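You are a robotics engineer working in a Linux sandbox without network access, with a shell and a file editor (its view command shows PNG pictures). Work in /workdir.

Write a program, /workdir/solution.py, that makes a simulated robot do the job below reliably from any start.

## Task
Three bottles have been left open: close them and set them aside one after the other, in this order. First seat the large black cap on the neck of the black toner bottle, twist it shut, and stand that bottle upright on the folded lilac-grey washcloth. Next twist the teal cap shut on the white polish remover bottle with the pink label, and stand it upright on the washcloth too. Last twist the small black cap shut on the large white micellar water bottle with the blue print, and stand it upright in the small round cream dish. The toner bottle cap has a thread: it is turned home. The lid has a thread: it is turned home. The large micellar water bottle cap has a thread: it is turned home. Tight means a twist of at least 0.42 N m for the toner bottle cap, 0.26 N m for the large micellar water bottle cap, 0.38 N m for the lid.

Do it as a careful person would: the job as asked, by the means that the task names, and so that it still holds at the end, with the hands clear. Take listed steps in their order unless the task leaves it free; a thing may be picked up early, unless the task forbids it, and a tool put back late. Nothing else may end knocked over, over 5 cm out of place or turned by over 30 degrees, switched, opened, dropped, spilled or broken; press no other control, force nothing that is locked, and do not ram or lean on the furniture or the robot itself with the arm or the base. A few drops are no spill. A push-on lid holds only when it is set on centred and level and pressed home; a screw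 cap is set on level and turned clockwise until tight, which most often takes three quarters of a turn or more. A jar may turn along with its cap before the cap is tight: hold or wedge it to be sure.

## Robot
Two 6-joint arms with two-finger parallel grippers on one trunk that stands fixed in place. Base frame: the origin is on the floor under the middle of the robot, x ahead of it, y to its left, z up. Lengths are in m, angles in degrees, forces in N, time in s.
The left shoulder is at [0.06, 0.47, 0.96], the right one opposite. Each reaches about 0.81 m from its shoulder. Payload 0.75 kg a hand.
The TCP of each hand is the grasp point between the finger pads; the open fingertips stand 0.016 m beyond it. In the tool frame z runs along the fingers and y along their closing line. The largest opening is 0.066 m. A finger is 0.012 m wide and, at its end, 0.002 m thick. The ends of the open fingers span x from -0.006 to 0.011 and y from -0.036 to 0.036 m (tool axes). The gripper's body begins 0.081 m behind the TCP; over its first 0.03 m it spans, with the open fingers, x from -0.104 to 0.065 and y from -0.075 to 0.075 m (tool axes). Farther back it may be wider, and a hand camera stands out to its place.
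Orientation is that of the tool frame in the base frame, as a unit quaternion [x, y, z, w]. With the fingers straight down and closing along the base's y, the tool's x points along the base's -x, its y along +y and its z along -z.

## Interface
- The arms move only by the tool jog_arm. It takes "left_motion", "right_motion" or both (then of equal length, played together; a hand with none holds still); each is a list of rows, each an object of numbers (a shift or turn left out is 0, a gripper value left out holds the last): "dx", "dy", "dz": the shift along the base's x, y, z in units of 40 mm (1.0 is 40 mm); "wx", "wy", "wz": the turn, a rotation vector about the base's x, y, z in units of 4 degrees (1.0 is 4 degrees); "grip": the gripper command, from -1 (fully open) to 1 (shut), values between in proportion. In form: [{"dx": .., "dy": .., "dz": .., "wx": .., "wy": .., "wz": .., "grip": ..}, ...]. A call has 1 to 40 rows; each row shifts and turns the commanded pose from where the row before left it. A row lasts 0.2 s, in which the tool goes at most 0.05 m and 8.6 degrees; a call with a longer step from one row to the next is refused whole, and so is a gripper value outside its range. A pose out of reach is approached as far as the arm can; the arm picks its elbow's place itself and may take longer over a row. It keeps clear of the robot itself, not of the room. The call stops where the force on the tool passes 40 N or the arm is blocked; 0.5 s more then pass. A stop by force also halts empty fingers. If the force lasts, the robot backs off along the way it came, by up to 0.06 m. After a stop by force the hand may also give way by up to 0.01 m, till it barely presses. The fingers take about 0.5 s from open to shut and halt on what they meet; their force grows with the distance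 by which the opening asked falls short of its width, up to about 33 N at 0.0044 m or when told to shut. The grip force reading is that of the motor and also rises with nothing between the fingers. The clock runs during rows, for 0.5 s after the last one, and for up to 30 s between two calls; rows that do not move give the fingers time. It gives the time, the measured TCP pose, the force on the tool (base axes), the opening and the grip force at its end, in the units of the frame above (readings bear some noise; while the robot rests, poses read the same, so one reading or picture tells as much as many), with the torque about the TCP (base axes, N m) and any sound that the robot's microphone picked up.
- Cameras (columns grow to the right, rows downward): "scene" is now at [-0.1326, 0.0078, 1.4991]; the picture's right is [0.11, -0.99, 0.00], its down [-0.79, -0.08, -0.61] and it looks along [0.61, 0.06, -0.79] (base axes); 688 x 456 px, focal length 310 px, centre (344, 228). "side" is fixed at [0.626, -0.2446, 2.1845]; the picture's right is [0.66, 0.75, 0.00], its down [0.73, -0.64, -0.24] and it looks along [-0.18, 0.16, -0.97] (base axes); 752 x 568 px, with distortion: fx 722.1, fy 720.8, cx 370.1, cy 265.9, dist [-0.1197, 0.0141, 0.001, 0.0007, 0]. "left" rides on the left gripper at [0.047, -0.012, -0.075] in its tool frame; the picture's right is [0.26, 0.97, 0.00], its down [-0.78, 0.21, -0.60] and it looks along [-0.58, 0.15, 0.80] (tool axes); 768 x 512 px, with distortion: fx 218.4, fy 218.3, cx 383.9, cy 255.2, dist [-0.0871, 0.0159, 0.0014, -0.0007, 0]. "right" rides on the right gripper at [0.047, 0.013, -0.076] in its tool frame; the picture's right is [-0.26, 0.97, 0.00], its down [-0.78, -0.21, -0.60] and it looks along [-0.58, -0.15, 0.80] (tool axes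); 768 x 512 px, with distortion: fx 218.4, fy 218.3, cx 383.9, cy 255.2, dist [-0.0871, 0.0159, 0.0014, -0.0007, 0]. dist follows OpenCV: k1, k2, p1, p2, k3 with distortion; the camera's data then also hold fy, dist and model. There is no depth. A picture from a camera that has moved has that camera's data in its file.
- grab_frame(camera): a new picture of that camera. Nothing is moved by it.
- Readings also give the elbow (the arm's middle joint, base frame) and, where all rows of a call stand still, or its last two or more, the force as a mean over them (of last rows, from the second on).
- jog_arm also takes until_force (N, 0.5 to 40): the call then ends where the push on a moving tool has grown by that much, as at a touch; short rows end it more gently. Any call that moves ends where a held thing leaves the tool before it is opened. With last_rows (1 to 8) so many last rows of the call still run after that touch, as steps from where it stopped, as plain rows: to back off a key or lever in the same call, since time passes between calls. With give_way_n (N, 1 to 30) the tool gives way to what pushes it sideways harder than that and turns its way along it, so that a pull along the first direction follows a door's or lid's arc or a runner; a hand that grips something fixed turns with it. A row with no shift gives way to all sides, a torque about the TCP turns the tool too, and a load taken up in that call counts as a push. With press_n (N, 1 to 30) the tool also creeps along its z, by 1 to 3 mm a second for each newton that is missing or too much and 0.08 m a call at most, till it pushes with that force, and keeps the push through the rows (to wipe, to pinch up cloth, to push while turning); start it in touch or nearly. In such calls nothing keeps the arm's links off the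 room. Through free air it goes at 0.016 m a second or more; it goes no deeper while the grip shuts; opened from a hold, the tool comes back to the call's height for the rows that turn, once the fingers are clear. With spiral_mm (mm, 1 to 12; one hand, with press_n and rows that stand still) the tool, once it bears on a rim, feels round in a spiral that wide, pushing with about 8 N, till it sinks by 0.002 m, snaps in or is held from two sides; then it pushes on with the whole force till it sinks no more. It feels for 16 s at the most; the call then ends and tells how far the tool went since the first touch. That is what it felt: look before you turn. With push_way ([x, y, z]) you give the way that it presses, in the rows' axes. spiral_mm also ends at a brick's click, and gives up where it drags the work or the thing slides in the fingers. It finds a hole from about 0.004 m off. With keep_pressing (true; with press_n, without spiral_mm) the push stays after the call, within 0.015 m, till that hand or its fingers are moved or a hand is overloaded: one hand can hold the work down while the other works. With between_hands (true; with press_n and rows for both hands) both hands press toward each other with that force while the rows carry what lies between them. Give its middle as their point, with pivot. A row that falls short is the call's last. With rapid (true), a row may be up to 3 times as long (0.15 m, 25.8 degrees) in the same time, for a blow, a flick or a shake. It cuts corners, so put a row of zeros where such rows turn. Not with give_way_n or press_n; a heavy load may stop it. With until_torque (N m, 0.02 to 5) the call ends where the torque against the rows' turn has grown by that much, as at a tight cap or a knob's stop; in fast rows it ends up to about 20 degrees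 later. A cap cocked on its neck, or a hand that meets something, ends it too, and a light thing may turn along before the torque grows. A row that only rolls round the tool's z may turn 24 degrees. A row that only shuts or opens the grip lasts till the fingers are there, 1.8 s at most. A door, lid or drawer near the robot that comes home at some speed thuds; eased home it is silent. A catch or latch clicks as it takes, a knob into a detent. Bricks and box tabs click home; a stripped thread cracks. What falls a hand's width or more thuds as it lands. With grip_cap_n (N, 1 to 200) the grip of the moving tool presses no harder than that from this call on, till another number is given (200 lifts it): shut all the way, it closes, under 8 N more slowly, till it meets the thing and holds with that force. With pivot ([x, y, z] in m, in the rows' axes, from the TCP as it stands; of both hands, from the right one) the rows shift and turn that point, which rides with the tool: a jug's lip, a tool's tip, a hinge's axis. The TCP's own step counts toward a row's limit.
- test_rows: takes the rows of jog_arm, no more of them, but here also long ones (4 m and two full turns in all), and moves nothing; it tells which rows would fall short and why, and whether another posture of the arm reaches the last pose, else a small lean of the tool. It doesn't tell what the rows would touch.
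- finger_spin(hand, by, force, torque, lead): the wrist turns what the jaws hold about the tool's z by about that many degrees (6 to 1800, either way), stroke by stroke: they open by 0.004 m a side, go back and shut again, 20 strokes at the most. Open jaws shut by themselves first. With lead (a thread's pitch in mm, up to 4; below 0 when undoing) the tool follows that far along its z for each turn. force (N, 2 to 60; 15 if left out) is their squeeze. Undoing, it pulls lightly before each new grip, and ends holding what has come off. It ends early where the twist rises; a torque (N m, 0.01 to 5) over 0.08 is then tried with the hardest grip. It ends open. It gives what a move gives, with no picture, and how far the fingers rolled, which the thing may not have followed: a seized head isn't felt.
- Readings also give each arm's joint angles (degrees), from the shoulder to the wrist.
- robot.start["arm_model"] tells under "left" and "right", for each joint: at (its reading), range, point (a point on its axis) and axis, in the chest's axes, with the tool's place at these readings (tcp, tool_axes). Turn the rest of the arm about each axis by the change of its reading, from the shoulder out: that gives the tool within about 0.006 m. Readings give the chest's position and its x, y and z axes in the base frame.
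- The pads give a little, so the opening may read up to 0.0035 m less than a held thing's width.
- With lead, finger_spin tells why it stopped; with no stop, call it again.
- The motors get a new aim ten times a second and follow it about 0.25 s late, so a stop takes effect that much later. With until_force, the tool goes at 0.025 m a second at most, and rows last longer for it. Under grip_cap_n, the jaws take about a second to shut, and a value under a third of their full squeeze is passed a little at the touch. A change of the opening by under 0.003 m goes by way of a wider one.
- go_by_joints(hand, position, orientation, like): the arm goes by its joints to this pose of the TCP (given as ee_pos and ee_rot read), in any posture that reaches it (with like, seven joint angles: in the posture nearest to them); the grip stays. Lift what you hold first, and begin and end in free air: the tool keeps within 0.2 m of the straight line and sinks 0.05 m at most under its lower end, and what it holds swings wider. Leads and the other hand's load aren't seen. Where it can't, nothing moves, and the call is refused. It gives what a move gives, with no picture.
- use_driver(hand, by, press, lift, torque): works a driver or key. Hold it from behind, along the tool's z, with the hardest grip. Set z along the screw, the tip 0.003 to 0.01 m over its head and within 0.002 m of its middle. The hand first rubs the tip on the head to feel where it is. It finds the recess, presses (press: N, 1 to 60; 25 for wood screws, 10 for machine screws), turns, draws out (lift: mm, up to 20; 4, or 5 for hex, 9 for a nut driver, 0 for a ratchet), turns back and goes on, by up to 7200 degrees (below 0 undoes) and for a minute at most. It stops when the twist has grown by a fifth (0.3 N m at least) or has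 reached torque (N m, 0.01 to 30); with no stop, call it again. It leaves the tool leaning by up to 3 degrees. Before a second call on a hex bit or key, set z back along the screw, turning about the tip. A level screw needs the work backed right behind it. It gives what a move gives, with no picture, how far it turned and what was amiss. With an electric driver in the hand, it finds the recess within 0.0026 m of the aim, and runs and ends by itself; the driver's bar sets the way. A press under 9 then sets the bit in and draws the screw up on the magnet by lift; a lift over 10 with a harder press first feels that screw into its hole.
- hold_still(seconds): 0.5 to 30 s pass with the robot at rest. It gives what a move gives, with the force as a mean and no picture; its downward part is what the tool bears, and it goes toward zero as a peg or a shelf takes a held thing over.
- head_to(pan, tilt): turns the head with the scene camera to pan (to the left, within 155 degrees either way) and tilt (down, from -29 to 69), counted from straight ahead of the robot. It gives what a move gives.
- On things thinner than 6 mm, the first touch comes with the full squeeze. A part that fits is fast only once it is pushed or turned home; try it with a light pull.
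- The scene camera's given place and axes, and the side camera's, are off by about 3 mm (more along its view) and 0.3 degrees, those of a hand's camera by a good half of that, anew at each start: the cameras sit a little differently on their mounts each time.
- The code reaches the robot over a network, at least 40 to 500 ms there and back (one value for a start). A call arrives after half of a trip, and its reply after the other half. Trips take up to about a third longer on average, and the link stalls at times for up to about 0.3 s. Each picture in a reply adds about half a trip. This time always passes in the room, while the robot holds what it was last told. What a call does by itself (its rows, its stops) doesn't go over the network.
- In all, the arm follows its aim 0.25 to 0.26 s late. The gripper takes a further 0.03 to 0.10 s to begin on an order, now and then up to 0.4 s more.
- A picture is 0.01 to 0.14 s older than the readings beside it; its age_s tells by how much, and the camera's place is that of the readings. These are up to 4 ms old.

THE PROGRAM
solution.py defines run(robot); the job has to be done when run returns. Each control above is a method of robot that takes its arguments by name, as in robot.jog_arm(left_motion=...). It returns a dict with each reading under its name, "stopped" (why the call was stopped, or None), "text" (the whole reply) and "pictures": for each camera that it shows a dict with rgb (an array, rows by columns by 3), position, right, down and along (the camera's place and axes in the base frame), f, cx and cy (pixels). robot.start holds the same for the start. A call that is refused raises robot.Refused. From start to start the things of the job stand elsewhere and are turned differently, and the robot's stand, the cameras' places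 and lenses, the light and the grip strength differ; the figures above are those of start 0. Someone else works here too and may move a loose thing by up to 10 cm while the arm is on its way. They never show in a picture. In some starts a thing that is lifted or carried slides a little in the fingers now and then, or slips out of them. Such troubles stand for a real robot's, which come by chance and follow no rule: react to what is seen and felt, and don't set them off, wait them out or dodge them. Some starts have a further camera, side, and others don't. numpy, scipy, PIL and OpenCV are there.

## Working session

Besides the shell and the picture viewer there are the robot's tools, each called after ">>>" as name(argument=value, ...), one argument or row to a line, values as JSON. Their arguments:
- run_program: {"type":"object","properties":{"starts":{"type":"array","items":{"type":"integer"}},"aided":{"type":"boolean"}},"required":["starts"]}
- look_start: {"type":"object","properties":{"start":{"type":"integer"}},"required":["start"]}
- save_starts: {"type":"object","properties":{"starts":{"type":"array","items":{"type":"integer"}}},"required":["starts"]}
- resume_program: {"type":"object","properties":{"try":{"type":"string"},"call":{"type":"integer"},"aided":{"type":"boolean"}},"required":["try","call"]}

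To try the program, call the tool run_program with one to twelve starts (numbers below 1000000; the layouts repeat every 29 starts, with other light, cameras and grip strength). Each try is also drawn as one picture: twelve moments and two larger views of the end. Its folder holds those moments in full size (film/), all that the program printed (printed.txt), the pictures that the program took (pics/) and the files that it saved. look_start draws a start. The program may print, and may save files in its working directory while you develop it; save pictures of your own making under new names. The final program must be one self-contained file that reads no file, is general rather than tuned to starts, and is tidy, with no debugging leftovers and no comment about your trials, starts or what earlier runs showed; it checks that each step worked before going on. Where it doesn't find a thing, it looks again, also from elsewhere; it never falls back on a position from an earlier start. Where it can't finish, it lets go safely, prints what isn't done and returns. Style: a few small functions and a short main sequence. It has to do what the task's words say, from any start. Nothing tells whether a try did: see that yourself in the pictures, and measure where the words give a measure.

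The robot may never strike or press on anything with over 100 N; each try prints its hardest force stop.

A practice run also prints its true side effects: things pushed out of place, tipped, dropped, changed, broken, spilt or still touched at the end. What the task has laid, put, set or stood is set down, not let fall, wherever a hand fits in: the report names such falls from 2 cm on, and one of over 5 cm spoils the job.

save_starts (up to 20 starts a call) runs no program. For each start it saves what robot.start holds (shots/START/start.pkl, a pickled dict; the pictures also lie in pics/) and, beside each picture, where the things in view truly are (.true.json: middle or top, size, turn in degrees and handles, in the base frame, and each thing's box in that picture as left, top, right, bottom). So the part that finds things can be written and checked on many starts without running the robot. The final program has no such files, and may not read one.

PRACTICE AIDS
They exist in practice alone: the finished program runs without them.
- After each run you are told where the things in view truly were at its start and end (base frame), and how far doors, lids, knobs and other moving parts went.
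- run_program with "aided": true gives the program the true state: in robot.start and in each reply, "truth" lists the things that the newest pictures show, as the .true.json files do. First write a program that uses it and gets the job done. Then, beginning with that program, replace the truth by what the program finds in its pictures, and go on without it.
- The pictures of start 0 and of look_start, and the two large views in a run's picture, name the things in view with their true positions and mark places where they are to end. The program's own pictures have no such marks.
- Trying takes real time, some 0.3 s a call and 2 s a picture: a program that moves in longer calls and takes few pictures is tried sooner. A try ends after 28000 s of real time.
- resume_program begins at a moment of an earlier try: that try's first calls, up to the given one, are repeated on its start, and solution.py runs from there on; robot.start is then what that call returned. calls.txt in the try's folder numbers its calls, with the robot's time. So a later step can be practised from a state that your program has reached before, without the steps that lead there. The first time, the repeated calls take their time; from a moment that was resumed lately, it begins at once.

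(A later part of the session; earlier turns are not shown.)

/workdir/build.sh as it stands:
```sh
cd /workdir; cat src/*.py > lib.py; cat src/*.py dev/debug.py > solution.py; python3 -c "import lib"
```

```bash
cd /workdir && sh build.sh && wc -l src/*.py && cat src/10_head.py src/40_arm.py src/70_steps.py
```

```text
  104 src/10_head.py
   93 src/20_thing.py
  133 src/30_view.py
   84 src/35_find.py
  233 src/40_arm.py
  162 src/50_world.py
  104 src/60_plan.py
  242 src/70_steps.py
 1155 total
"""Close three bottles and set them aside.

The right hand works from above: it brings each bottle within reach of both arms and puts its cap on.
The left hand works from the side: it holds the bottle against the twist and carries it to its place.
All the things are round, so they are found by fitting their outlines to the pictures. The same fit
keeps track of how far each hand truly is from where its motors say.
"""
import copy

import cv2
import numpy as np
from scipy.spatial.transform import Rotation

X, Y, Z = np.eye(3)
DEG = np.pi / 180

# Bottle, cap, twist, and the spot where the bottle ends: so far along the washcloth from its middle, or the dish.
JOB = (("toner bottle", "large black cap", 0.42, 0.07),
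       ("polish remover bottle", "teal cap", 0.38, -0.01),
       ("micellar water bottle", "small black cap", 0.26, "dish"))
ROUNDS = 14

COUNTER_HEIGHT, COUNTER_THICKNESS = 0.82, 0.02
SINK_MIDDLE, SINK_RADII = np.array([0.275, 0.402]), np.array([0.165, 0.252])  # from the counter's corner
CLOTH_SIZE, CLOTH_THICKNESS = np.array([0.28, 0.138]), 0.009
DISH_FLOOR = 0.005
HOME_DEPTH = 0.0135  # how far a tight cap reaches down over the neck

# In mm: the side profile as (radius, height), the radius of the opening in the top, the height of a grip
# from above, and rings (colour, radius, height) on which the thing shows a colour.
THINGS = {
    "toner bottle": dict(
        profile=[(20, 0), (22, 3), (22, 128), (20.3, 132), (9.2, 143), (9.2, 156)], bore=7.8, grip=117,
        marks=[("black", 14, 12), ("black", 14, 70), ("black", 14, 120)]),
    "dish": dict(
        profile=[(32.5, 0), (39.5, 4), (40.5, 25), (43, 33)], bore=38.8, grip=0, marks=[("cream", 28, 25)]),
    "teal cap": dict(profile=[(13.7, 0), (13, 17), (12.5, 18)], bore=0, grip=19.5, marks=[("teal", 7, 12)]),
    "large black cap": dict(profile=[(19.8, 0), (19.6, 39), (19, 40)], bore=0, grip=34, marks=[("black", 11, 4)]),
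    "small black cap": dict(profile=[(12.8, 0), (12.6, 16.8), (12, 17.8)], bore=0, grip=19.5, marks=[("black", 7, 2)]),
    "micellar water bottle": dict(
        profile=[(25, 0), (27, 3), (27, 102), (25.5, 105), (9.2, 121), (9.2, 134)], bore=7.7, grip=93,
        marks=[("bluish", 16, 35), ("white", 17, 103), ("dim", 3, 134)]),
    "polish remover bottle": dict(
        profile=[(21, 0), (24, 4), (24, 91), (21.3, 96.7), (11, 113.5), (11, 126)], bore=0, grip=83, mouth=133,
        marks=[("reddish", 14, 40), ("white", 15, 93), ("dim", 5, 126)]),
}
STANDING = np.array([0.01, 0.01, 1e-4, 1e-3, 1e-3])  # how unsure the pose of a thing on the counter is
GOOD_MATCH, PLAIN_TO_SEE = 0.45, 0.28
UNSEEN = 0.35  # how much of any colour a hidden pixel is taken to show

SHOULDER = {"left": np.array([0.06, 0.47, 0.96]), "right": np.array([0.06, -0.47, 0.96])}
JOINT_SIGN = {"left": np.array([-1, 1, 1, -1, 1, -1]), "right": np.ones(6)}
JOINT_AXES = (Z, Y, Y, Z, Y, Z)
HAND_LENGTH, WRIST_REACH, FULL_OPENING = 0.1997, 0.593, 0.066
LINKS = (0 * Z, 0.05955 * X + 0.3 * Z, 0.3 * Z, 0 * Z, 0 * Z, HAND_LENGTH * Z)
FINGER_OUTLINE = np.array([[17.8, 54.8, -30], [9.2, 32.8, 16], [-1.2, 32.6, 16], [-17.4, 37.1, -30]]) / 1000
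# How far a joint's command runs ahead of the joint while its angle grows or shrinks.
LEAD_GROWING = np.array([0.14, -0.25, 0.0, 0.12, 0.15, 0.18]) * DEG
LEAD_SHRINKING = np.array([-0.14, -2.38, -0.72, -0.12, -0.3, -0.18]) * DEG
WRIST_FRICTION, TWIST_MARGIN, LIGHT_PUSH, FIRM_GRIP = 0.1, 0.12, 4, 15
SIDE_LEAN = 80 * DEG
ROLL_LIMIT = 168 * DEG
PARKED = {"left": np.array([0.5, 0.47, 1.02]), "right": np.array([0.25, -0.35, 1.1])}
# Rounds of places from which the right hand looks: along the counter's two edges, and the roll in degrees.
VIEWPOINTS = (((0.08, 0.11, -10), (0.19, 0.11, -20), (0.3, 0.11, -30)), ((0.3, 0.06, 60), (0.17, 0.2, -20), (0.05, 0.2, -90)))
ENOUGH_ROOM, AMPLE_ROOM = 0.008, 0.018
EASY_REACH, FULL_REACH = 0.7, 0.765  # of the left hand as it points outward
LIFTS = (0.04, 0.06, 0.155, 0.2)
TRAVEL_HEIGHT, SIDE_TRAVEL_HEIGHT = COUNTER_HEIGHT + 0.22, COUNTER_HEIGHT + 0.115


class Trouble(Exception):
    """A step did not work."""


def turn(vector):
    return Rotation.from_rotvec(vector).as_matrix()


def length(vectors):
    return np.linalg.norm(vectors, axis=-1)


def unit(vectors):
    return vectors / (length(vectors)[..., None] + 1e-12)


def ring(radius, count):
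    angles = np.linspace(0, 2 * np.pi, count, endpoint=False)
    return radius * np.c_[np.cos(angles), np.sin(angles), 0 * angles]


def grid(xs, ys, zs=(0,)):
    return np.stack(np.meshgrid(xs, ys, zs), -1).reshape(-1, 3)


def filled(corners):
    """Points all over the convex body with these corners."""
    return np.linspace(corners[:, None], corners[None], 9).reshape(-1, 3)


MOUNT_SHIFTS = grid(*[np.linspace(-0.005, 0.005, 21)] * 3)


def chain(side, angles):
    """TCP, tool axes and Jacobian of an arm."""
    point, axes, pivots = SHOULDER[side], np.eye(3), []
    for angle, axis, link in zip(angles, JOINT_AXES, LINKS):
        pivots.append((point, axes @ axis))
        axes = axes @ turn(axis * angle)
        point = point + axes @ link
    return point, axes, np.array([np.r_[np.cross(axis, point - at), axis] for at, axis in pivots]).T


def finger_parts(opening):
    """The fingers as convex parts in tool axes."""
    cuts = [grid(xs, (-0.001, thick), [z]) + Y * opening / 2 for xs, thick, z in (
        ((-0.006, 0.011), 0.003, 0.017), ((-0.014, 0.019), 0.022, -0.03),
        ((-0.02, 0.021), 0.044, -0.05), ((-0.03, 0.021), 0.044, -0.08))]
    return [np.vstack(cuts[i:i + 2]) * [1, sign, 1] for i in range(3) for sign in (1, -1)]


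def hand_parts(side, opening):
    """The fingers, their rail, the hand's camera and the motor with its bracket."""
    return finger_parts(opening) + [
        grid((-0.033, 0.024), (-0.077, 0.077), (-0.11, -0.081)),
        grid((0.02, 0.065), (-0.03, 0.005) if side == "left" else (-0.005, 0.03), (-0.1, -0.062)),
        grid((-0.112, 0.025), (-0.03, 0.03), (-0.17, -0.095))]


class Arm:
    """One arm. Its poses are the true ones: the readings corrected by the joint errors seen so far.

    The hand's attitude is given by lean (outward from straight down) and roll (about the fingers).
    """

    def __init__(self, robot, side, joint_error):
        self.robot, self.side, self.other = robot, side, None
        self.joint_error, self.mount_error = joint_error, np.zeros(3)
        self.mount_evidence = -(length(MOUNT_SHIFTS) / 0.012) ** 2
        self.read(robot.start)
        self.lean, self.busy_with = 0, None
        self.lead = (LEAD_GROWING + LEAD_SHRINKING) / 2
        self.command = self.angles + self.lead

    def read(self, reply):
        self.angles = np.delete(reply[self.side + "_joint angles"], 2) * DEG * JOINT_SIGN[self.side]
        tcp, _, jacobian = chain(self.side, self.angles)
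        self.angles[:3] += np.linalg.solve(jacobian[:3, :3], reply[self.side + "_ee_pos"] - tcp)
        self.opening, self.elbow = reply[self.side + "_opening"], reply[self.side + "_elbow"]
        self.squeeze, self.twist = reply[self.side + "_finger_force"], reply[self.side + "_torque"][2]

    @property
    def tcp(self):
        return chain(self.side, self.angles + self.joint_error)[0]

    @property
    def axes(self):
        return chain(self.side, self.angles + self.joint_error)[1]

    @property
    def roll(self):
        return 0 if self.side == "left" and self.lean else self.angles[5]

    def parts(self, camera):
        """The convex parts of the arm that a camera may see."""
        if camera == self.side:
            return [part @ self.axes.T + self.tcp for part in finger_parts(self.opening)]
        joints = SHOULDER[self.side], self.elbow, self.tcp - HAND_LENGTH * self.axes[:, 2]
        knobs = [grid(*[(-0.04, 0.04)] * 3) + joint for joint in joints]
        hand = [part @ self.axes.T + self.tcp for part in hand_parts(self.side, self.opening)]
        return hand + [np.vstack(knobs[:2]), np.vstack(knobs[1:])]

    def find_mount(self, view):
        """Learn how far the hand's camera is off its given place, by where it sees the dark open fingers."""
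        grey, shifts = view.image.mean(2), MOUNT_SHIFTS[:, None] - self.mount_error
        for sign in (1, -1):
            corners = FINGER_OUTLINE * [1, sign, 1]
            for start, end in zip(corners, corners[1:]):
                pixels = view.project((np.linspace(start, end, 12)[1:-1] - shifts) @ self.axes.T + self.tcp)
                outward = 0.7 * unit(np.gradient(pixels, axis=1))[..., ::-1] * [-1, 1]
                contrast = sample(grey, pixels + outward) - sample(grey, pixels - outward)
                self.mount_evidence += np.sqrt(np.abs(contrast) / 60).mean(1)
        self.mount_error = MOUNT_SHIFTS[np.argmax(self.mount_evidence)]

    def correct(self, view):
        """Put the hand's camera where it truly is. Returns its twist per change of the joint errors."""
        read_tcp, read_axes, _ = chain(self.side, self.angles)
        tcp, axes, jacobian = chain(self.side, self.angles + self.joint_error)
        change = axes @ read_axes.T
        view.eye = tcp + change @ (view.given[0] - read_tcp) + axes @ self.mount_error
        view.axes = change @ view.given[1]
        return twist_about(tcp) @ jacobian

    def least_lean(self, tcps):
        """How far the hand has to lean to reach these points."""
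        way = tcps - SHOULDER[self.side]
        far = length(way)
        stretch = (far ** 2 + HAND_LENGTH ** 2 - WRIST_REACH ** 2) / (2 * far * HAND_LENGTH)
        return np.where(stretch < 1, np.arcsin(way[..., 2] / far) + np.arcsin(np.clip(stretch, -1, 1)), np.pi)

    def swept(self, tcps, lean, roll, opening):
        """Points all over the hand for each of these places of the TCP."""
        points = np.vstack([filled(part) for part in hand_parts(self.side, opening)])
        points = points[np.unique(np.round(points / 0.015) @ [1, 100, 10000], return_index=True)[1]]
        way = tcps - SHOULDER[self.side]
        angles = np.arctan2(way[:, 1], way[:, 0]), np.pi - np.maximum(lean, self.least_lean(tcps)), np.ones(len(way)) * roll
        return tcps[:, None] + points @ Rotation.from_euler("ZYZ", np.transpose(angles)).inv().as_matrix()

    def outward(self, point):
        return unit((point - SHOULDER[self.side]) * [1, 1, 0])

    def way_out(self, tcp):
        """The points by which the open hand draws back from there: the right one upward, the left one sideways."""
        if self.side == "right":
            return np.array([[*tcp[:2], TRAVEL_HEIGHT]])
        distance = length((tcp - SHOULDER[self.side])[:2])
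        near, far = (SHOULDER[self.side] + reach * self.outward(tcp) for reach in (max(0.46, distance - 0.06), 0.46))
        return np.array([[*near[:2], tcp[2] + 0.01], [*near[:2], SIDE_TRAVEL_HEIGHT], [*far[:2], SIDE_TRAVEL_HEIGHT]])

    def way_in(self, thing):
        """The points by which the open hand comes to grip a thing.
        The left hand holds a bottle as high as the right one leaves room for."""
        if self.side == "right":
            return np.array([*self.way_out(thing.foot), thing.at(thing.height + 0.032), thing.at(thing.grip_height)])
        tcp = thing.at(thing.mouth - 0.058)
        return np.array([*self.way_out(tcp)[::-1], tcp])

    def solve(self, tcp, lean, roll, angles):
        """The joint angles for a pose, starting from angles near them."""
        lean = max(lean, self.least_lean(tcp))
        up = np.array([-np.sin(lean) * np.cos(roll), np.sin(lean) * np.sin(roll), -np.cos(lean)])
        joint, angle = (5, roll) if self.side == "right" else (3, 0)
        angles, moving = angles.copy(), np.arange(6) != joint
        angles[joint] = angle
        for _ in range(30):
            point, axes, jacobian = chain(self.side, angles + self.joint_error)
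            miss = np.r_[tcp - point, np.cross(axes @ up, Z)[:2]]
            if length(miss) < 1e-5:
                return angles
            step = np.linalg.solve(jacobian[:5, moving], miss)
            angles[moving] += step * min(1, 0.3 / np.abs(step).max())
            angles[2] = max(angles[2], 20 * DEG)
        raise Trouble(f"the {self.side} hand cannot reach {np.round(tcp, 3)}")

    def jog(self, rows, **options):
        """Play rows. A call without options is meant to run to its end."""
        reply = self.robot.jog_arm(**{self.side + "_motion": rows}, **options)
        self.read(reply)
        self.other.read(reply)
        if reply["stopped"] or "out of reach" in reply["text"]:
            self.command = self.angles
            if not options:
                raise Trouble(reply["stopped"] or f"the {self.side} hand is at the end of its reach")

    def send(self, commands, **options):
        """Run through commanded joint angles."""
        rows = []
        for command in commands:
            (tcp, axes, _), (new_tcp, new_axes, _) = chain(self.side, self.command), chain(self.side, command)
            row = np.r_[(new_tcp - tcp) / 0.04, Rotation.from_matrix(new_axes @ axes.T).as_rotvec() / (4 * DEG)]
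            parts = int(max(length(row[:3]) / 1.2, length(row[3:]) / 2.13)) + 1
            rows += [dict(zip(("dx", "dy", "dz", "wx", "wy", "wz"), (row / parts).tolist()))] * parts
            self.command = command
        for first in range(0, len(rows), 40):
            self.jog(rows[first:first + 40], **options)

    def follow(self, path):
        """Run through joint angles, with each command ahead of its joint by what friction holds back.
        What is still missing at the end is made up in the next move."""
        commands = []
        for angles, change in zip(path, np.diff([self.angles, *path], axis=0) * len(path)):
            self.lead = np.select([change > 0.04 * DEG, change < -0.04 * DEG], [LEAD_GROWING, LEAD_SHRINKING], self.lead)
            commands.append(angles + self.lead)
        self.send(commands)
        self.lead = np.clip(self.command - self.angles, LEAD_SHRINKING, LEAD_GROWING)
        self.command = self.angles + self.lead

    def spin(self, angle, **options):
        """Roll the wrist alone."""
        count = min(40, int(abs(angle) / (8 * DEG)) + 1)
        self.send(np.linspace(self.command, self.command + np.eye(6)[5] * angle, count + 1)[1:], **options)

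    def move(self, tcp, lean=None, roll=None, step=0.02):
        """Go there in a straight line."""
        start = np.r_[self.tcp, self.lean, self.roll]
        goal = np.r_[tcp, self.lean if lean is None else lean, self.roll if roll is None else roll]
        count = int(max(length((goal - start)[:3]) / step, length((goal - start)[3:]) / (7 * DEG))) + 1
        path = [self.angles]
        for pose in np.linspace(start, goal, count + 1)[1:]:
            path.append(self.solve(pose[:3], *pose[3:], path[-1]))
        self.lean = goal[3]
        self.follow(path[1:])

    def settle(self, tcp, within=0.0015):
        """Go there, and repeat short moves until the TCP rests near enough."""
        for _ in range(5):
            if length((tcp - self.tcp) * [1, 1, 0.6]) < within:
                break
            self.move(tcp, step=0.008)
            if length(tcp - self.tcp) > 0.025:
                raise Trouble(f"something is in the way of the {self.side} hand")

    def park(self):
        self.move(PARKED[self.side], SIDE_LEAN * (self.side == "left"), 0, step=0.04)

    def press(self, shift=0 * Z, **options):
        """Push down lightly for a moment, shifting sideways. That leaves the command at the height of the hand."""
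        self.jog([{"dx": shift[0] / 0.04 / 12, "dy": shift[1] / 0.04 / 12}] * 12, press_n=LIGHT_PUSH, push_way=[0, 0, -1], **options)
        tcp, _, jacobian = chain(self.side, self.command)
        shift = np.r_[shift[:2], (chain(self.side, self.angles)[0] - tcp)[2]]
        self.command = self.command + np.linalg.inv(jacobian)[:, :3] @ shift

    def relax(self):
        """Stop pushing."""
        self.lead = (LEAD_GROWING + LEAD_SHRINKING) / 2
        self.follow([self.angles] * 2)

    def turn_sideways(self, tcp):
        """Change to the posture in which the hand points outward."""
        self.lean = SIDE_LEAN
        self.command = self.solve(tcp, self.lean, self.roll, np.array([0, 0.3, 2, 0, -0.4, 0])) + self.lead
        tcp, axes, _ = chain(self.side, self.command)
        like = np.insert(self.command * JOINT_SIGN[self.side] / DEG, 2, 0)
        self.read(self.robot.go_by_joints(
            hand=self.side, position=tcp.tolist(), orientation=Rotation.from_matrix(axes).as_quat().tolist(), like=like.tolist()))

    def grip(self, *openings):
        self.jog([{"grip": float(np.clip(1 - 2 * opening / FULL_OPENING, -1, 1))} for opening in openings] + [{}])

    def check_grip(self):
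        if self.squeeze < FIRM_GRIP:
            self.grip(0)
        if self.squeeze < FIRM_GRIP or not -0.007 < self.opening - 2 * self.busy_with.radius < 0.002:
            raise Trouble(f"the {self.side} hand has no firm hold of the {self.busy_with.name}")


def get_ready(world):
    """Clear the head's view, turn the left hand sideways, and find the counter."""
    world.robot.head_to(pan=-5, tilt=50)
    world.right.park()
    if not world.left.lean:
        world.left.move([0.33, 0.4, 1.1], roll=0, step=0.04)
        world.left.turn_sideways(PARKED["left"])
    view = world.picture("scene")
    world.counter = Counter(view)
    world.find([view], PLAIN_TO_SEE)


def survey(world):
    """Look over the counter, and search afresh for each thing that is not where it was."""
    views = [world.picture("scene")]
    seen, world.cloth = world.update(views[0]), Cloth(views[0], world.counter)
    for viewpoints in VIEWPOINTS:
        for *place, roll in viewpoints:
            world.right.move(world.counter.corner + world.counter.axes @ [*place, 0.25], 0, roll * DEG, step=0.04)
            views.append(world.picture("right"))
            seen |= world.update(views[-1])
        world.known = [thing for thing in world.known if thing in seen]
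        world.find(views, 0)
        seen |= set(world.known)
        if not world.missing():
            return
    raise Trouble("not found: " + ", ".join(thing.name for thing in world.missing()))


def take(world, arm, thing, lean=SIDE_LEAN, roll=0):
    """Bring the open hand to the thing, watching it on the way, and grip it."""
    arm.busy_with = thing
    for stage in range(len(arm.way_in(thing)) - 1):
        arm.move(arm.way_in(thing)[stage], lean, roll)
        world.confirm(thing, arm.side, "right", "scene")
    arm.settle(arm.way_in(thing)[-2])
    world.confirm(thing, arm.side, "right", "scene")
    arm.settle(arm.way_in(thing)[-1])
    arm.grip(2 * thing.radius + 0.006, 2 * thing.radius, 0)
    arm.check_grip()
    arm.relax()


def pick_up(world, thing):
    """Grip the thing from above with the right hand, whose fingers centre it."""
    left, lean, roll = top_grip(world.right, thing, world.besides(thing))
    if left < 0:
        raise Trouble(f"there is no room to grip the {thing.name}")
    take(world, world.right, thing, lean, roll)
    across = world.right.axes[:, 1]
    thing.pose[:3] += across * (across @ (world.right.tcp - thing.at(thing.grip_height)))
    world.attach(world.right, thing)


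def let_go(arm):
    """Open the hand and draw it back."""
    arm.relax()
    arm.grip(arm.opening + 0.005, arm.opening + 0.011, FULL_OPENING)
    for point in arm.way_out(arm.tcp):
        arm.move(point)
    arm.busy_with = None


def carry(world, arm, goal):
    """Carry the held thing to just above goal, and watch on the way how it sits in the fingers."""
    thing = arm.busy_with
    roll = top_grip(arm, thing.moved(goal), world.known, arm.lean)[2] if arm is world.right else 0
    corners = np.c_[route(world, arm, goal, roll), np.linspace(arm.roll, roll, 3)]
    for start, end in zip(corners[[0, 0, 0, 1]], corners[[0, 0, 1, 2]]):
        for *foot, rolled in np.linspace(start, end, int(length((end - start)[:3]) / 0.12) + 2)[1:]:
            if length(foot - thing.foot) > 0.005:
                arm.move(arm.tcp + foot - thing.foot, roll=rolled, step=0.012)
                arm.check_grip()
                world.inspect(thing)


def set_down(world, arm, place):
    """Lower the held thing on to a place until it bears there, and let go."""
    thing = arm.busy_with
    tcp = arm.tcp + place - thing.foot
    arm.settle([*tcp[:2], arm.tcp[2]], 0.003)
    arm.settle(tcp + 0.006 * Z, 0.0025)
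    arm.press()
    world.carried()
    world.note(thing, [*thing.foot[:2], place[2]])
    let_go(arm)


def bring(world, thing, place):
    """Move a thing with the right hand, unless it stands at the place already."""
    if length(place - thing.foot) > 0:
        pick_up(world, thing)
        carry(world, world.right, place)
        set_down(world, world.right, place)
        world.confirm(thing, "right", "scene")


def fetch_cap(world, bottle, cap):
    """Pick up the cap and hold it high beside the neck, where the camera sees both."""
    right = world.right
    pick_up(world, cap)
    right.move([*right.tcp[:2], TRAVEL_HEIGHT])
    beside = bottle.foot - 0.03 * right.outward(bottle.foot)
    right.move([*beside[:2], TRAVEL_HEIGHT], roll=-ROLL_LIMIT)
    right.check_grip()
    world.confirm(bottle, "right", "scene")


def way_to_neck(world, bottle, cap):
    """The way from the held cap's edge to the bottle's mouth. It points up once the cap is over the neck."""
    world.carried()
    return bottle.at(bottle.mouth) - cap.foot


def feel_for_neck(world, bottle, cap):
    """Press the cap down, and slide it about on the rim until it sinks. Tells whether it sits on the thread."""
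    for spiral in (False, False, False, True, False):
        if spiral:
            world.right.press(spiral_mm=3)
        else:
            world.right.press(way_to_neck(world, bottle, cap))
        *aside, depth = way_to_neck(world, bottle, cap)
        if depth > 0.006 or length(aside) > 0.008:
            break
    return 0.006 < depth < HOME_DEPTH + 0.003 and length(aside) < 0.006


def seat(world, bottle, cap):
    """Set the cap on the neck of the held bottle."""
    right = world.right
    for _ in range(3):
        world.note(bottle, bottle.foot, [0.002, 0.002, 0.0005, DEG, DEG], bottle.axis)
        right.move(right.tcp + (way_to_neck(world, bottle, cap)[2] + 0.022) * Z, step=0.008)
        world.confirm(bottle, "right", "left")
        right.move(right.tcp + way_to_neck(world, bottle, cap) + 0.018 * Z, step=0.008)
        if not world.inspect(cap) or cap.axis[2] < np.cos(6 * DEG):
            raise Trouble(f"the {cap.name} has slipped")
        right.settle(right.tcp + way_to_neck(world, bottle, cap) + 0.005 * Z)
        if feel_for_neck(world, bottle, cap):
            return
    raise Trouble(f"the {cap.name} did not go over the neck")


def tighten(arm, cap, twist):
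    """Turn the cap clockwise until it takes the twist. If it jams early or never takes it, turn it off again."""
    first, reached = arm.roll, 0
    arm.spin(ROLL_LIMIT - first, press_n=LIGHT_PUSH, until_torque=0.15)
    if arm.roll - first > np.pi:
        for _ in range(min(12, int((ROLL_LIMIT - arm.roll) / (4 * DEG)))):
            arm.spin(4 * DEG)
            reached = max(reached, arm.twist - WRIST_FRICTION)
            if reached > twist + TWIST_MARGIN:
                break
    if reached < twist:
        arm.spin(first - arm.roll)
        raise Trouble(f"the {cap.name} did not screw home")


def close(world, bottle, cap, twist):
    """Close the bottle. The left hand keeps hold of it."""
    fetch_cap(world, bottle, cap)
    take(world, world.left, bottle)
    seat(world, bottle, cap)
    tighten(world.right, cap, twist)
    world.join(bottle, cap)
    let_go(world.right)


def stand(world, bottle, spot):
    """Stand the closed bottle, which the left hand holds, at its spot."""
    place = world.destination(spot)
    world.attach(world.left, bottle)
    carry(world, world.left, place)
    if spot == "dish":
        world.confirm(world.things[spot], "scene", "right")
    else:
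        world.cloth = Cloth(world.picture("scene"), world.counter)
    if length(world.destination(spot) - place) > 0.02:
        raise Trouble(f"the place for the {bottle.name} has moved")
    set_down(world, world.left, world.destination(spot))


def work_on(world, bottle, cap, twist, spot):
    """Close one bottle, if it is still open, and set it aside."""
    bottle, cap = world.things[bottle], world.things.get(cap)
    if cap:
        bring(world, cap, pick_place(world, cap, bottle))
    bring(world, bottle, work_place(world, bottle, cap))
    if cap:
        close(world, bottle, cap, twist)
    world.right.park()
    if not cap:
        take(world, world.left, bottle)
    stand(world, bottle, spot)


def put_away(world, arm):
    """Set down on the counter what the hand carries. If that is gone, or stands already, just let go."""
    thing = arm.busy_with
    if thing in world.riding and arm.opening > 0.01 and arm.squeeze > FIRM_GRIP:
        world.inspect(thing)
        if thing.foot[2] > COUNTER_HEIGHT + 0.003:
            place = free_place(world, arm)
            if length((place - thing.foot)[:2]) > 0.01:
                carry(world, arm, place)
            return set_down(world, arm, place)
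    if thing in world.riding:
        world.forget(thing)
    let_go(arm)


def free_hands(world):
    """Empty the hands and park them."""
    if world.left.busy_with and world.right.busy_with in world.riding:
        world.right.move(world.right.way_out(world.right.tcp)[0], step=0.008)
    for arm in (world.left, world.right):
        if arm.busy_with:
            put_away(world, arm)
        arm.park()


def is_done(world, bottle, cap, twist, spot):
    return cap not in world.things and length(world.things[bottle].foot - world.destination(spot)) < 0.03


def run(robot):
    world, steps = World(robot), JOB
    for rounds_left in range(ROUNDS, -1, -1):
        try:
            if not world.counter:
                get_ready(world)
            free_hands(world)
            survey(world)
            steps = [step for step in JOB if not is_done(world, *step)]
            if not steps or rounds_left < 2:
                world.right.park()
                break
            work_on(world, *steps[0])
        except (Trouble, robot.Refused) as trouble:
            print("Trouble:", trouble)
    for bottle, cap, *_ in steps:
        print(f"Not done: the {bottle} is", "not closed" if cap in world.things else "closed, but was not seen at its place")
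```

```bash
cd /workdir && cat src/20_thing.py src/50_world.py src/60_plan.py
```

```text
class Thing:
    """A solid of revolution. Its pose is the middle of its foot and its tilt about x and y."""

    def __init__(self, name):
        kind = THINGS[name]
        self.name, self.marks, self.bore, self.grip_height = name, kind["marks"], kind["bore"] / 1000, kind["grip"] / 1000
        self.radii, self.heights = np.array(kind["profile"]).T / 1000
        self.radius, self.height = self.radii.max(), self.heights[-1]
        self.mouth = kind.get("mouth", 1000 * self.height) / 1000
        self.pose, self.closed = np.zeros(5), False

    def put(self, foot, axis=Z):
        self.pose[:] = *foot, *(unit(np.cross(Z, axis)) * np.arccos(np.clip(axis[2], -1, 1)))[:2]

    def moved(self, foot):
        """A copy that stands upright at foot."""
        twin = copy.copy(self)
        twin.pose = np.r_[foot, 0, 0]
        return twin

    def wear(self, cap):
        """Make the tight cap a part of this bottle."""
        edge = self.mouth - HOME_DEPTH
        heights = np.r_[self.heights[self.heights < edge - 0.001], edge - 0.0001]
        self.radii = np.r_[np.interp(heights, self.heights, self.radii), cap.radii]
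        self.heights, self.height = np.r_[heights, edge + cap.heights], edge + cap.height
        self.marks = self.marks[:2] + [(colour, radius, 1000 * edge + height) for colour, radius, height in cap.marks]
        self.bore, self.closed = 0, True

    @property
    def foot(self):
        return self.pose[:3].copy()

    @property
    def axes(self):
        return turn([*self.pose[3:], 0])

    @property
    def axis(self):
        return self.axes[:, 2]

    def at(self, height):
        return self.foot + height * self.axis

    def rings(self, grow=0):
        """Points round each corner of the profile."""
        return np.vstack([ring(radius + grow, 10) + self.at(height) for radius, height in zip(self.radii, self.heights)])

    def outline(self, eye, step=0.002):
        """Points and tangents of the silhouette and of the top rim, as seen from eye."""
        eye = (eye - self.foot) @ self.axes
        radii, heights = np.r_[0, self.radii, 0], np.r_[0, self.heights, self.height]
        rise, spread = np.diff(heights), np.diff(radii)
        facing = -spread * (eye[2] - heights[:-1]) - rise * radii[:-1]
        points, tangents = [], []
        for i in range(1, len(radii) - 1):
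            around = ring(1, max(40, int(2 * np.pi * radii[i] / step)))
            below, above = (rise[k] * (around @ eye) + facing[k] > 0 for k in (i - 1, i))
            around = around[below | above if i == len(radii) - 2 else below != above]
            points.append(around * radii[i] + heights[i] * Z)
            tangents.append(np.cross(Z, around))
            limit = rise[i] * length(eye[:2])
            if abs(facing[i]) < limit:
                for angle in np.arctan2(eye[1], eye[0]) + np.array([1, -1]) * np.arccos(-facing[i] / limit):
                    out = np.array([np.cos(angle), np.sin(angle), 0])
                    slope = spread[i] * out + rise[i] * Z
                    count = max(1, int(rise[i] / step))
                    points.append(radii[i] * out + heights[i] * Z + np.outer((np.arange(count) + 0.5) / count, slope))
                    tangents.append(np.tile(unit(slope), (count, 1)))
        if self.bore and eye[2] > self.height:
            around = ring(1, max(40, int(2 * np.pi * self.bore / step)))
            points.append(around * self.bore + self.height * Z)
            tangents.append(np.cross(Z, around))
        return np.vstack(points) @ self.axes.T + self.foot, np.vstack(tangents) @ self.axes.T

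    def hides(self, points, eye, grow):
        """Which of the points lie behind this thing."""
        start = (points - self.foot) @ self.axes
        ray = (eye - points) @ self.axes + 1e-9
        nearest = -(start[:, :2] * ray[:, :2]).sum(1) / (ray[:, :2] ** 2).sum(1)
        along = np.c_[nearest, (self.heights - start[:, 2:]) / ray[:, 2:]]
        probe = start[:, None] + along[..., None] * ray[:, None]
        inside = length(probe[..., :2]) < np.interp(probe[..., 2], self.heights, self.radii) + grow
        inside &= np.abs(probe[..., 2] - self.height / 2) < self.height / 2 + 1e-6
        return (inside & (along > 0.003) & (along < 1)).any(1)

    def distance(self, points):
        """About how far the points are from this thing as it stands upright."""
        aside, above = length(points[..., :2] - self.pose[:2]), points[..., 2] - self.pose[2]
        radius = np.interp(above - 0.005, self.heights[1:], self.radii[1:])
        return np.maximum(aside - radius, above - self.height)


class World:
    """What is known of the things, the arms' errors and the head camera's error, with its covariance."""

    def __init__(self, robot):
        self.robot = robot
        self.slots = {"right": slice(0, 6), "left": slice(6, 12), "scene": slice(12, 18)}
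        self.slots.update({name: slice(18 + 5 * i, 23 + 5 * i) for i, name in enumerate(THINGS)})
        arm_spread = np.array([1, 1, 1.5, 2.5, 2.5, 3]) * DEG
        spread = np.r_[arm_spread, arm_spread, [0.003] * 3, [0.3 * DEG] * 3, np.tile(STANDING, len(THINGS))]
        self.state, self.covariance = np.zeros(len(spread)), np.diag(spread ** 2)
        self.arms = {side: Arm(robot, side, self.state[self.slots[side]]) for side in SHOULDER}
        self.left, self.right = self.arms["left"], self.arms["right"]
        self.left.other, self.right.other = self.right, self.left
        self.things = {name: Thing(name) for name in THINGS}
        for name, thing in self.things.items():
            thing.pose = self.state[self.slots[name]]
        self.known, self.riding, self.counter, self.cloth = [], {}, None, None

    def note(self, thing, foot, spread=STANDING, axis=Z):
        """Start a thing afresh at a place."""
        slot = self.slots[thing.name]
        thing.put(foot, axis)
        self.covariance[slot, :] = self.covariance[:, slot] = 0
        self.covariance[slot, slot] = np.diag(np.array(spread) ** 2)
        self.forget(thing)
        self.known.append(thing)

    def forget(self, thing):
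        self.riding.pop(thing, None)
        if thing in self.known:
            self.known.remove(thing)

    def loosen(self, name, spread):
        index = self.slots[name].start + np.arange(len(spread))
        self.covariance[index, index] += np.array(spread) ** 2

    def correct(self, view):
        if view.camera in self.arms:
            return self.arms[view.camera].correct(view)
        error = self.state[self.slots["scene"]]
        view.eye, view.axes = view.given[0] + error[:3], turn(error[3:]) @ view.given[1]
        return twist_about(view.eye)

    def picture(self, camera):
        view = View(self.robot.grab_frame(camera=camera)["pictures"][camera], camera)
        self.correct(view)
        if camera in self.arms and self.arms[camera].opening > FULL_OPENING - 0.001:
            self.arms[camera].find_mount(view)
            self.correct(view)
        view.hide(self.arms.values())
        return view

    def attach(self, arm, thing):
        """From now on the thing rides with the hand."""
        self.forget(thing)
        self.riding[thing] = arm, (thing.foot - arm.tcp) @ arm.axes, thing.axis @ arm.axes

    def carried(self):
        """The things that ride with a hand, at their present places."""
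        for thing, (arm, foot, axis) in self.riding.items():
            thing.put(arm.tcp + arm.axes @ foot, arm.axes @ axis)
        return list(self.riding)

    def find_turn(self, view, span=8):
        """Search for the turn of the hand about its fingertips that lays all outlines on their edges."""
        arm = self.arms[view.camera]
        contours = [view.contour(thing, self.known) for thing in self.known]
        points, normals, weights = (np.concatenate([c[k] for c in contours])[::3] for k in (0, 2, 3))
        steps = np.arange(-span, span + 1) * DEG
        turns = grid(steps, steps, steps)
        places = np.einsum("kij,nj->kni", turn(turns), points - arm.tcp) + arm.tcp
        best = turns[np.argmax(view.agreement(view.edge_field(1.5), places, normals, weights))]
        jacobian = chain(arm.side, arm.angles + arm.joint_error)[2]
        return np.linalg.solve(jacobian.T @ jacobian + 1e-4 * np.eye(6), jacobian.T @ np.r_[0, 0, 0, -best])

    def update(self, view):
        """Fit the camera and the known things to a picture together. Returns those that fit."""
        if view.camera in self.arms:
            self.loosen(view.camera, np.array([0.06, 0.06, 0.08, 0.15, 0.15, 0.15]) * DEG)
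        for thing in self.known:
            self.loosen(thing.name, [0.0003] * 2)
        others = self.known + self.carried()
        before, prior = self.state.copy(), np.linalg.inv(self.covariance)
        first = view.camera in self.arms and not self.arms[view.camera].joint_error.any()
        guess = self.find_turn(view) if first else 0
        used = [thing for thing in self.known if view.contour(thing, others)[4] > 0.2]
        matches = {}
        while used:
            if first:
                self.arms[view.camera].joint_error += guess
            for reach in (8, 6, 4, 3, 2, 2) if view.camera in self.arms else (3, 2, 2):
                motion, blocks = self.correct(view), []
                for thing in used:
                    offsets, slopes, clarity, weights = view.measure(thing, others, reach)
                    rows = np.zeros((len(offsets), len(before)))
                    rows[:, self.slots[view.camera]] = -slopes @ motion
                    rows[:, self.slots[thing.name]] = slopes @ twist_about(thing.foot)[:, :5]
                    blocks.append((rows, offsets, weights * clarity))
                step, information = robust_step(*map(np.concatenate, zip(*blocks)), prior, self.state - before, reach)
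                self.state += step
            self.correct(view)
            matches.update({thing: view.match(thing, others) for thing in used})
            worst = min(used, key=matches.get)
            if matches[worst] > GOOD_MATCH:
                self.covariance = np.linalg.inv(information)
                break
            used.remove(worst)
            self.state[:] = before
        self.correct(view)
        self.matches = matches
        return set(used)

    def look(self, *cameras):
        """Take pictures and learn from them. Returns the things that are seen where they should be."""
        return {thing for camera in cameras for thing in self.update(self.picture(camera))}

    def confirm(self, thing, *cameras):
        if not any(thing in self.look(camera) for camera in cameras):
            raise Trouble(f"the {thing.name} is not where it was")

    def inspect(self, thing):
        """Measure how a carried thing sits in the fingers. Tells whether it was seen."""
        arm = self.riding[thing][0]
        view = self.picture("right" if arm is self.right else "scene")
        self.update(view)
        view.hide([arm])
        others, expected, found = self.known + self.carried(), thing.pose.copy(), []
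        for shift in np.r_[grid([0], [0], -np.arange(0, 0.45 * thing.height, 0.005)), ring(0.002, 4)]:
            thing.pose[:] = expected + [*shift, 0, 0]
            match = fit(view, thing, [0.0015] * 3 + [3 * DEG] * 2, others)
            found.append((match - 0.5 * length(thing.foot - expected[:3]) / thing.height, match, thing.pose.copy()))
        _, match, thing.pose[:] = max(found, key=lambda item: item[0])
        if match > GOOD_MATCH:
            self.attach(arm, thing)
        self.carried()
        return match > GOOD_MATCH

    def missing(self):
        return [thing for thing in self.things.values() if thing not in self.known and thing not in self.riding]

    def besides(self, *things):
        return [thing for thing in self.known if thing not in things]

    def destination(self, spot):
        """Where a bottle is to stand: in the dish, or at a spot along the washcloth."""
        return self.things[spot].at(DISH_FLOOR) if spot == "dish" else self.cloth.middle + spot * self.cloth.axes[:, 0]

    def join(self, bottle, cap):
        self.forget(self.things.pop(cap.name))
        bottle.wear(cap)

    def find(self, views, least):
        """Search the views for the missing things. A find counts if its outline fits in the views."""
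        for thing in self.missing():
            likeness, foot = search(views, self.counter, thing, self.known)
            twin = thing.moved(foot)
            sizes = np.sqrt([view.contour(twin, self.known)[3].sum() for view in views]) + 1e-9
            matches = [fit(views[i], twin, STANDING, self.known) for i in np.argsort(sizes)]
            if likeness > least and np.average(matches, weights=np.sort(sizes)) > GOOD_MATCH:
                self.note(thing, twin.foot)


def room(points, things):
    """How near each set of points comes to the things."""
    return np.min([thing.distance(points).min(-1) for thing in things] + [np.full(points.shape[:-2], AMPLE_ROOM)], 0)


def along(corners, count):
    return np.concatenate([np.linspace(a, b, count) for a, b in zip(corners, corners[1:])])


def top_grip(arm, thing, others, held_lean=None):
    """The room that the best grip from above leaves, with its lean and roll."""
    way = arm.way_in(thing)
    least = arm.least_lean(way[1])
    options = [(0, roll) for roll in sorted(np.arange(-150, 151, 15) * DEG, key=abs) if least < 0]
    options += [(lean, 0) for lean in np.array([12, 24, 36]) * DEG if lean > least]
    best = (-1, 0, 0)
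    for lean, roll in (option for option in options if held_lean in (None, option[0])):
        left = room(arm.swept(along(way, 3), lean, roll, FULL_OPENING), others).min()
        if left > best[0] + 0.001 + 0.02 * (lean - best[1]):
            best = (left, lean, roll)
        if left >= AMPLE_ROOM:
            break
    return best


def side_room(arm, bottle, others):
    """The room that the grip from the side leaves. It shrinks to none as the arm gets stretched."""
    way = arm.way_in(bottle)
    slack = (FULL_REACH - length(way[-1] - SHOULDER[arm.side])) / (FULL_REACH - EASY_REACH)
    return min(slack * AMPLE_ROOM, room(arm.swept(along(way, 5), SIDE_LEAN, 0, FULL_OPENING), others).min())


def best_place(world, thing, room_at):
    """Where a thing should stand: where it does if there is enough room, else the roomiest place near it."""
    best = room_at(thing) if thing in world.known else -1, thing.foot
    if best[0] > ENOUGH_ROOM:
        return thing.foot
    for place in sorted(world.counter.places(0.01, thing.radius + 0.015), key=lambda place: length(place - thing.foot)):
        moved = thing.moved(place)
        left = min(room(moved.rings(), world.besides(thing)), world.cloth.distance(place) - thing.radius - 0.01)
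        if left > best[0] + 0.001:
            left = min(left, room_at(moved))
        if left > best[0] + 0.001:
            best = left, place
        if left >= AMPLE_ROOM:
            break
    if best[0] < 0:
        raise Trouble(f"there is no room for the {thing.name}")
    return best[1]


def pick_place(world, cap, bottle):
    """Where the cap can be picked up with the fingers straight down, once its bottle has made way."""
    if top_grip(world.right, cap, world.besides(cap, bottle), 0)[0] > 0:
        return cap.foot
    return best_place(world, cap, lambda moved: top_grip(world.right, moved, world.besides(cap), 0)[0])


def work_place(world, bottle, cap=None):
    """Where the left hand can hold the bottle, and the right one can fetch its cap and twist it on."""
    right, others = world.right, world.besides(bottle, cap)
    lean = top_grip(right, bottle, world.besides(bottle))[1]

    def room_at(moved):
        top = moved.at(moved.mouth + 0.02)
        if cap and right.least_lean(top + cap.grip_height * Z) > 0:
            return -1
        rooms = [side_room(world.left, moved, others)]
        if cap:
            rooms.append(room(np.r_[ring(0.04, 20) + top - 0.03 * Z, ring(0.08, 40) + top + 0.03 * Z], others))
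            rooms.append(top_grip(right, cap, others + [moved], 0)[0])
        if moved is not bottle:
            rooms.append(top_grip(right, moved, world.besides(bottle), lean)[0])
        return min(rooms)

    return best_place(world, bottle, room_at)


def free_place(world, arm):
    """Where the hand can set down what it holds."""
    world.carried()
    if arm is world.left:
        return best_place(world, arm.busy_with, lambda moved: side_room(arm, moved, world.known))
    return best_place(world, arm.busy_with, lambda moved: top_grip(arm, moved, world.known, arm.lean)[0])


def route(world, arm, goal, roll):
    """The corners of a way for the held thing to over goal: low, short, above the counter and clear of the things."""
    world.carried()
    thing, best = arm.busy_with, (np.inf, None)
    for lift in (lift for lift in LIFTS if COUNTER_HEIGHT + lift > thing.foot[2] - 0.03):
        for via in [(thing.foot + goal) / 2, *world.counter.places(0.03, 0)]:
            corners = np.array([[*point[:2], COUNTER_HEIGHT + lift] for point in (thing.foot, via, goal)])
            shifts = along(corners, 12) - thing.foot
            cost = length(np.diff(corners, axis=0)).sum() + 4 * lift - 2 * min(world.counter.margin(thing.foot + shifts).min(), 0.03)
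            if cost < best[0]:
                hand = arm.swept(arm.tcp + shifts, arm.lean, np.linspace(arm.roll, roll, len(shifts)), arm.opening)
                rooms = np.minimum(room(hand, world.known), room(thing.rings() + shifts[:, None], world.known))
                cost += 1000 * ((AMPLE_ROOM - rooms) ** 2).sum()
                if cost < best[0] and rooms.min() > 0:
                    best = cost, corners
    if best[1] is None:
        raise Trouble(f"there is no free way for the {thing.name}")
    return best[1]
```

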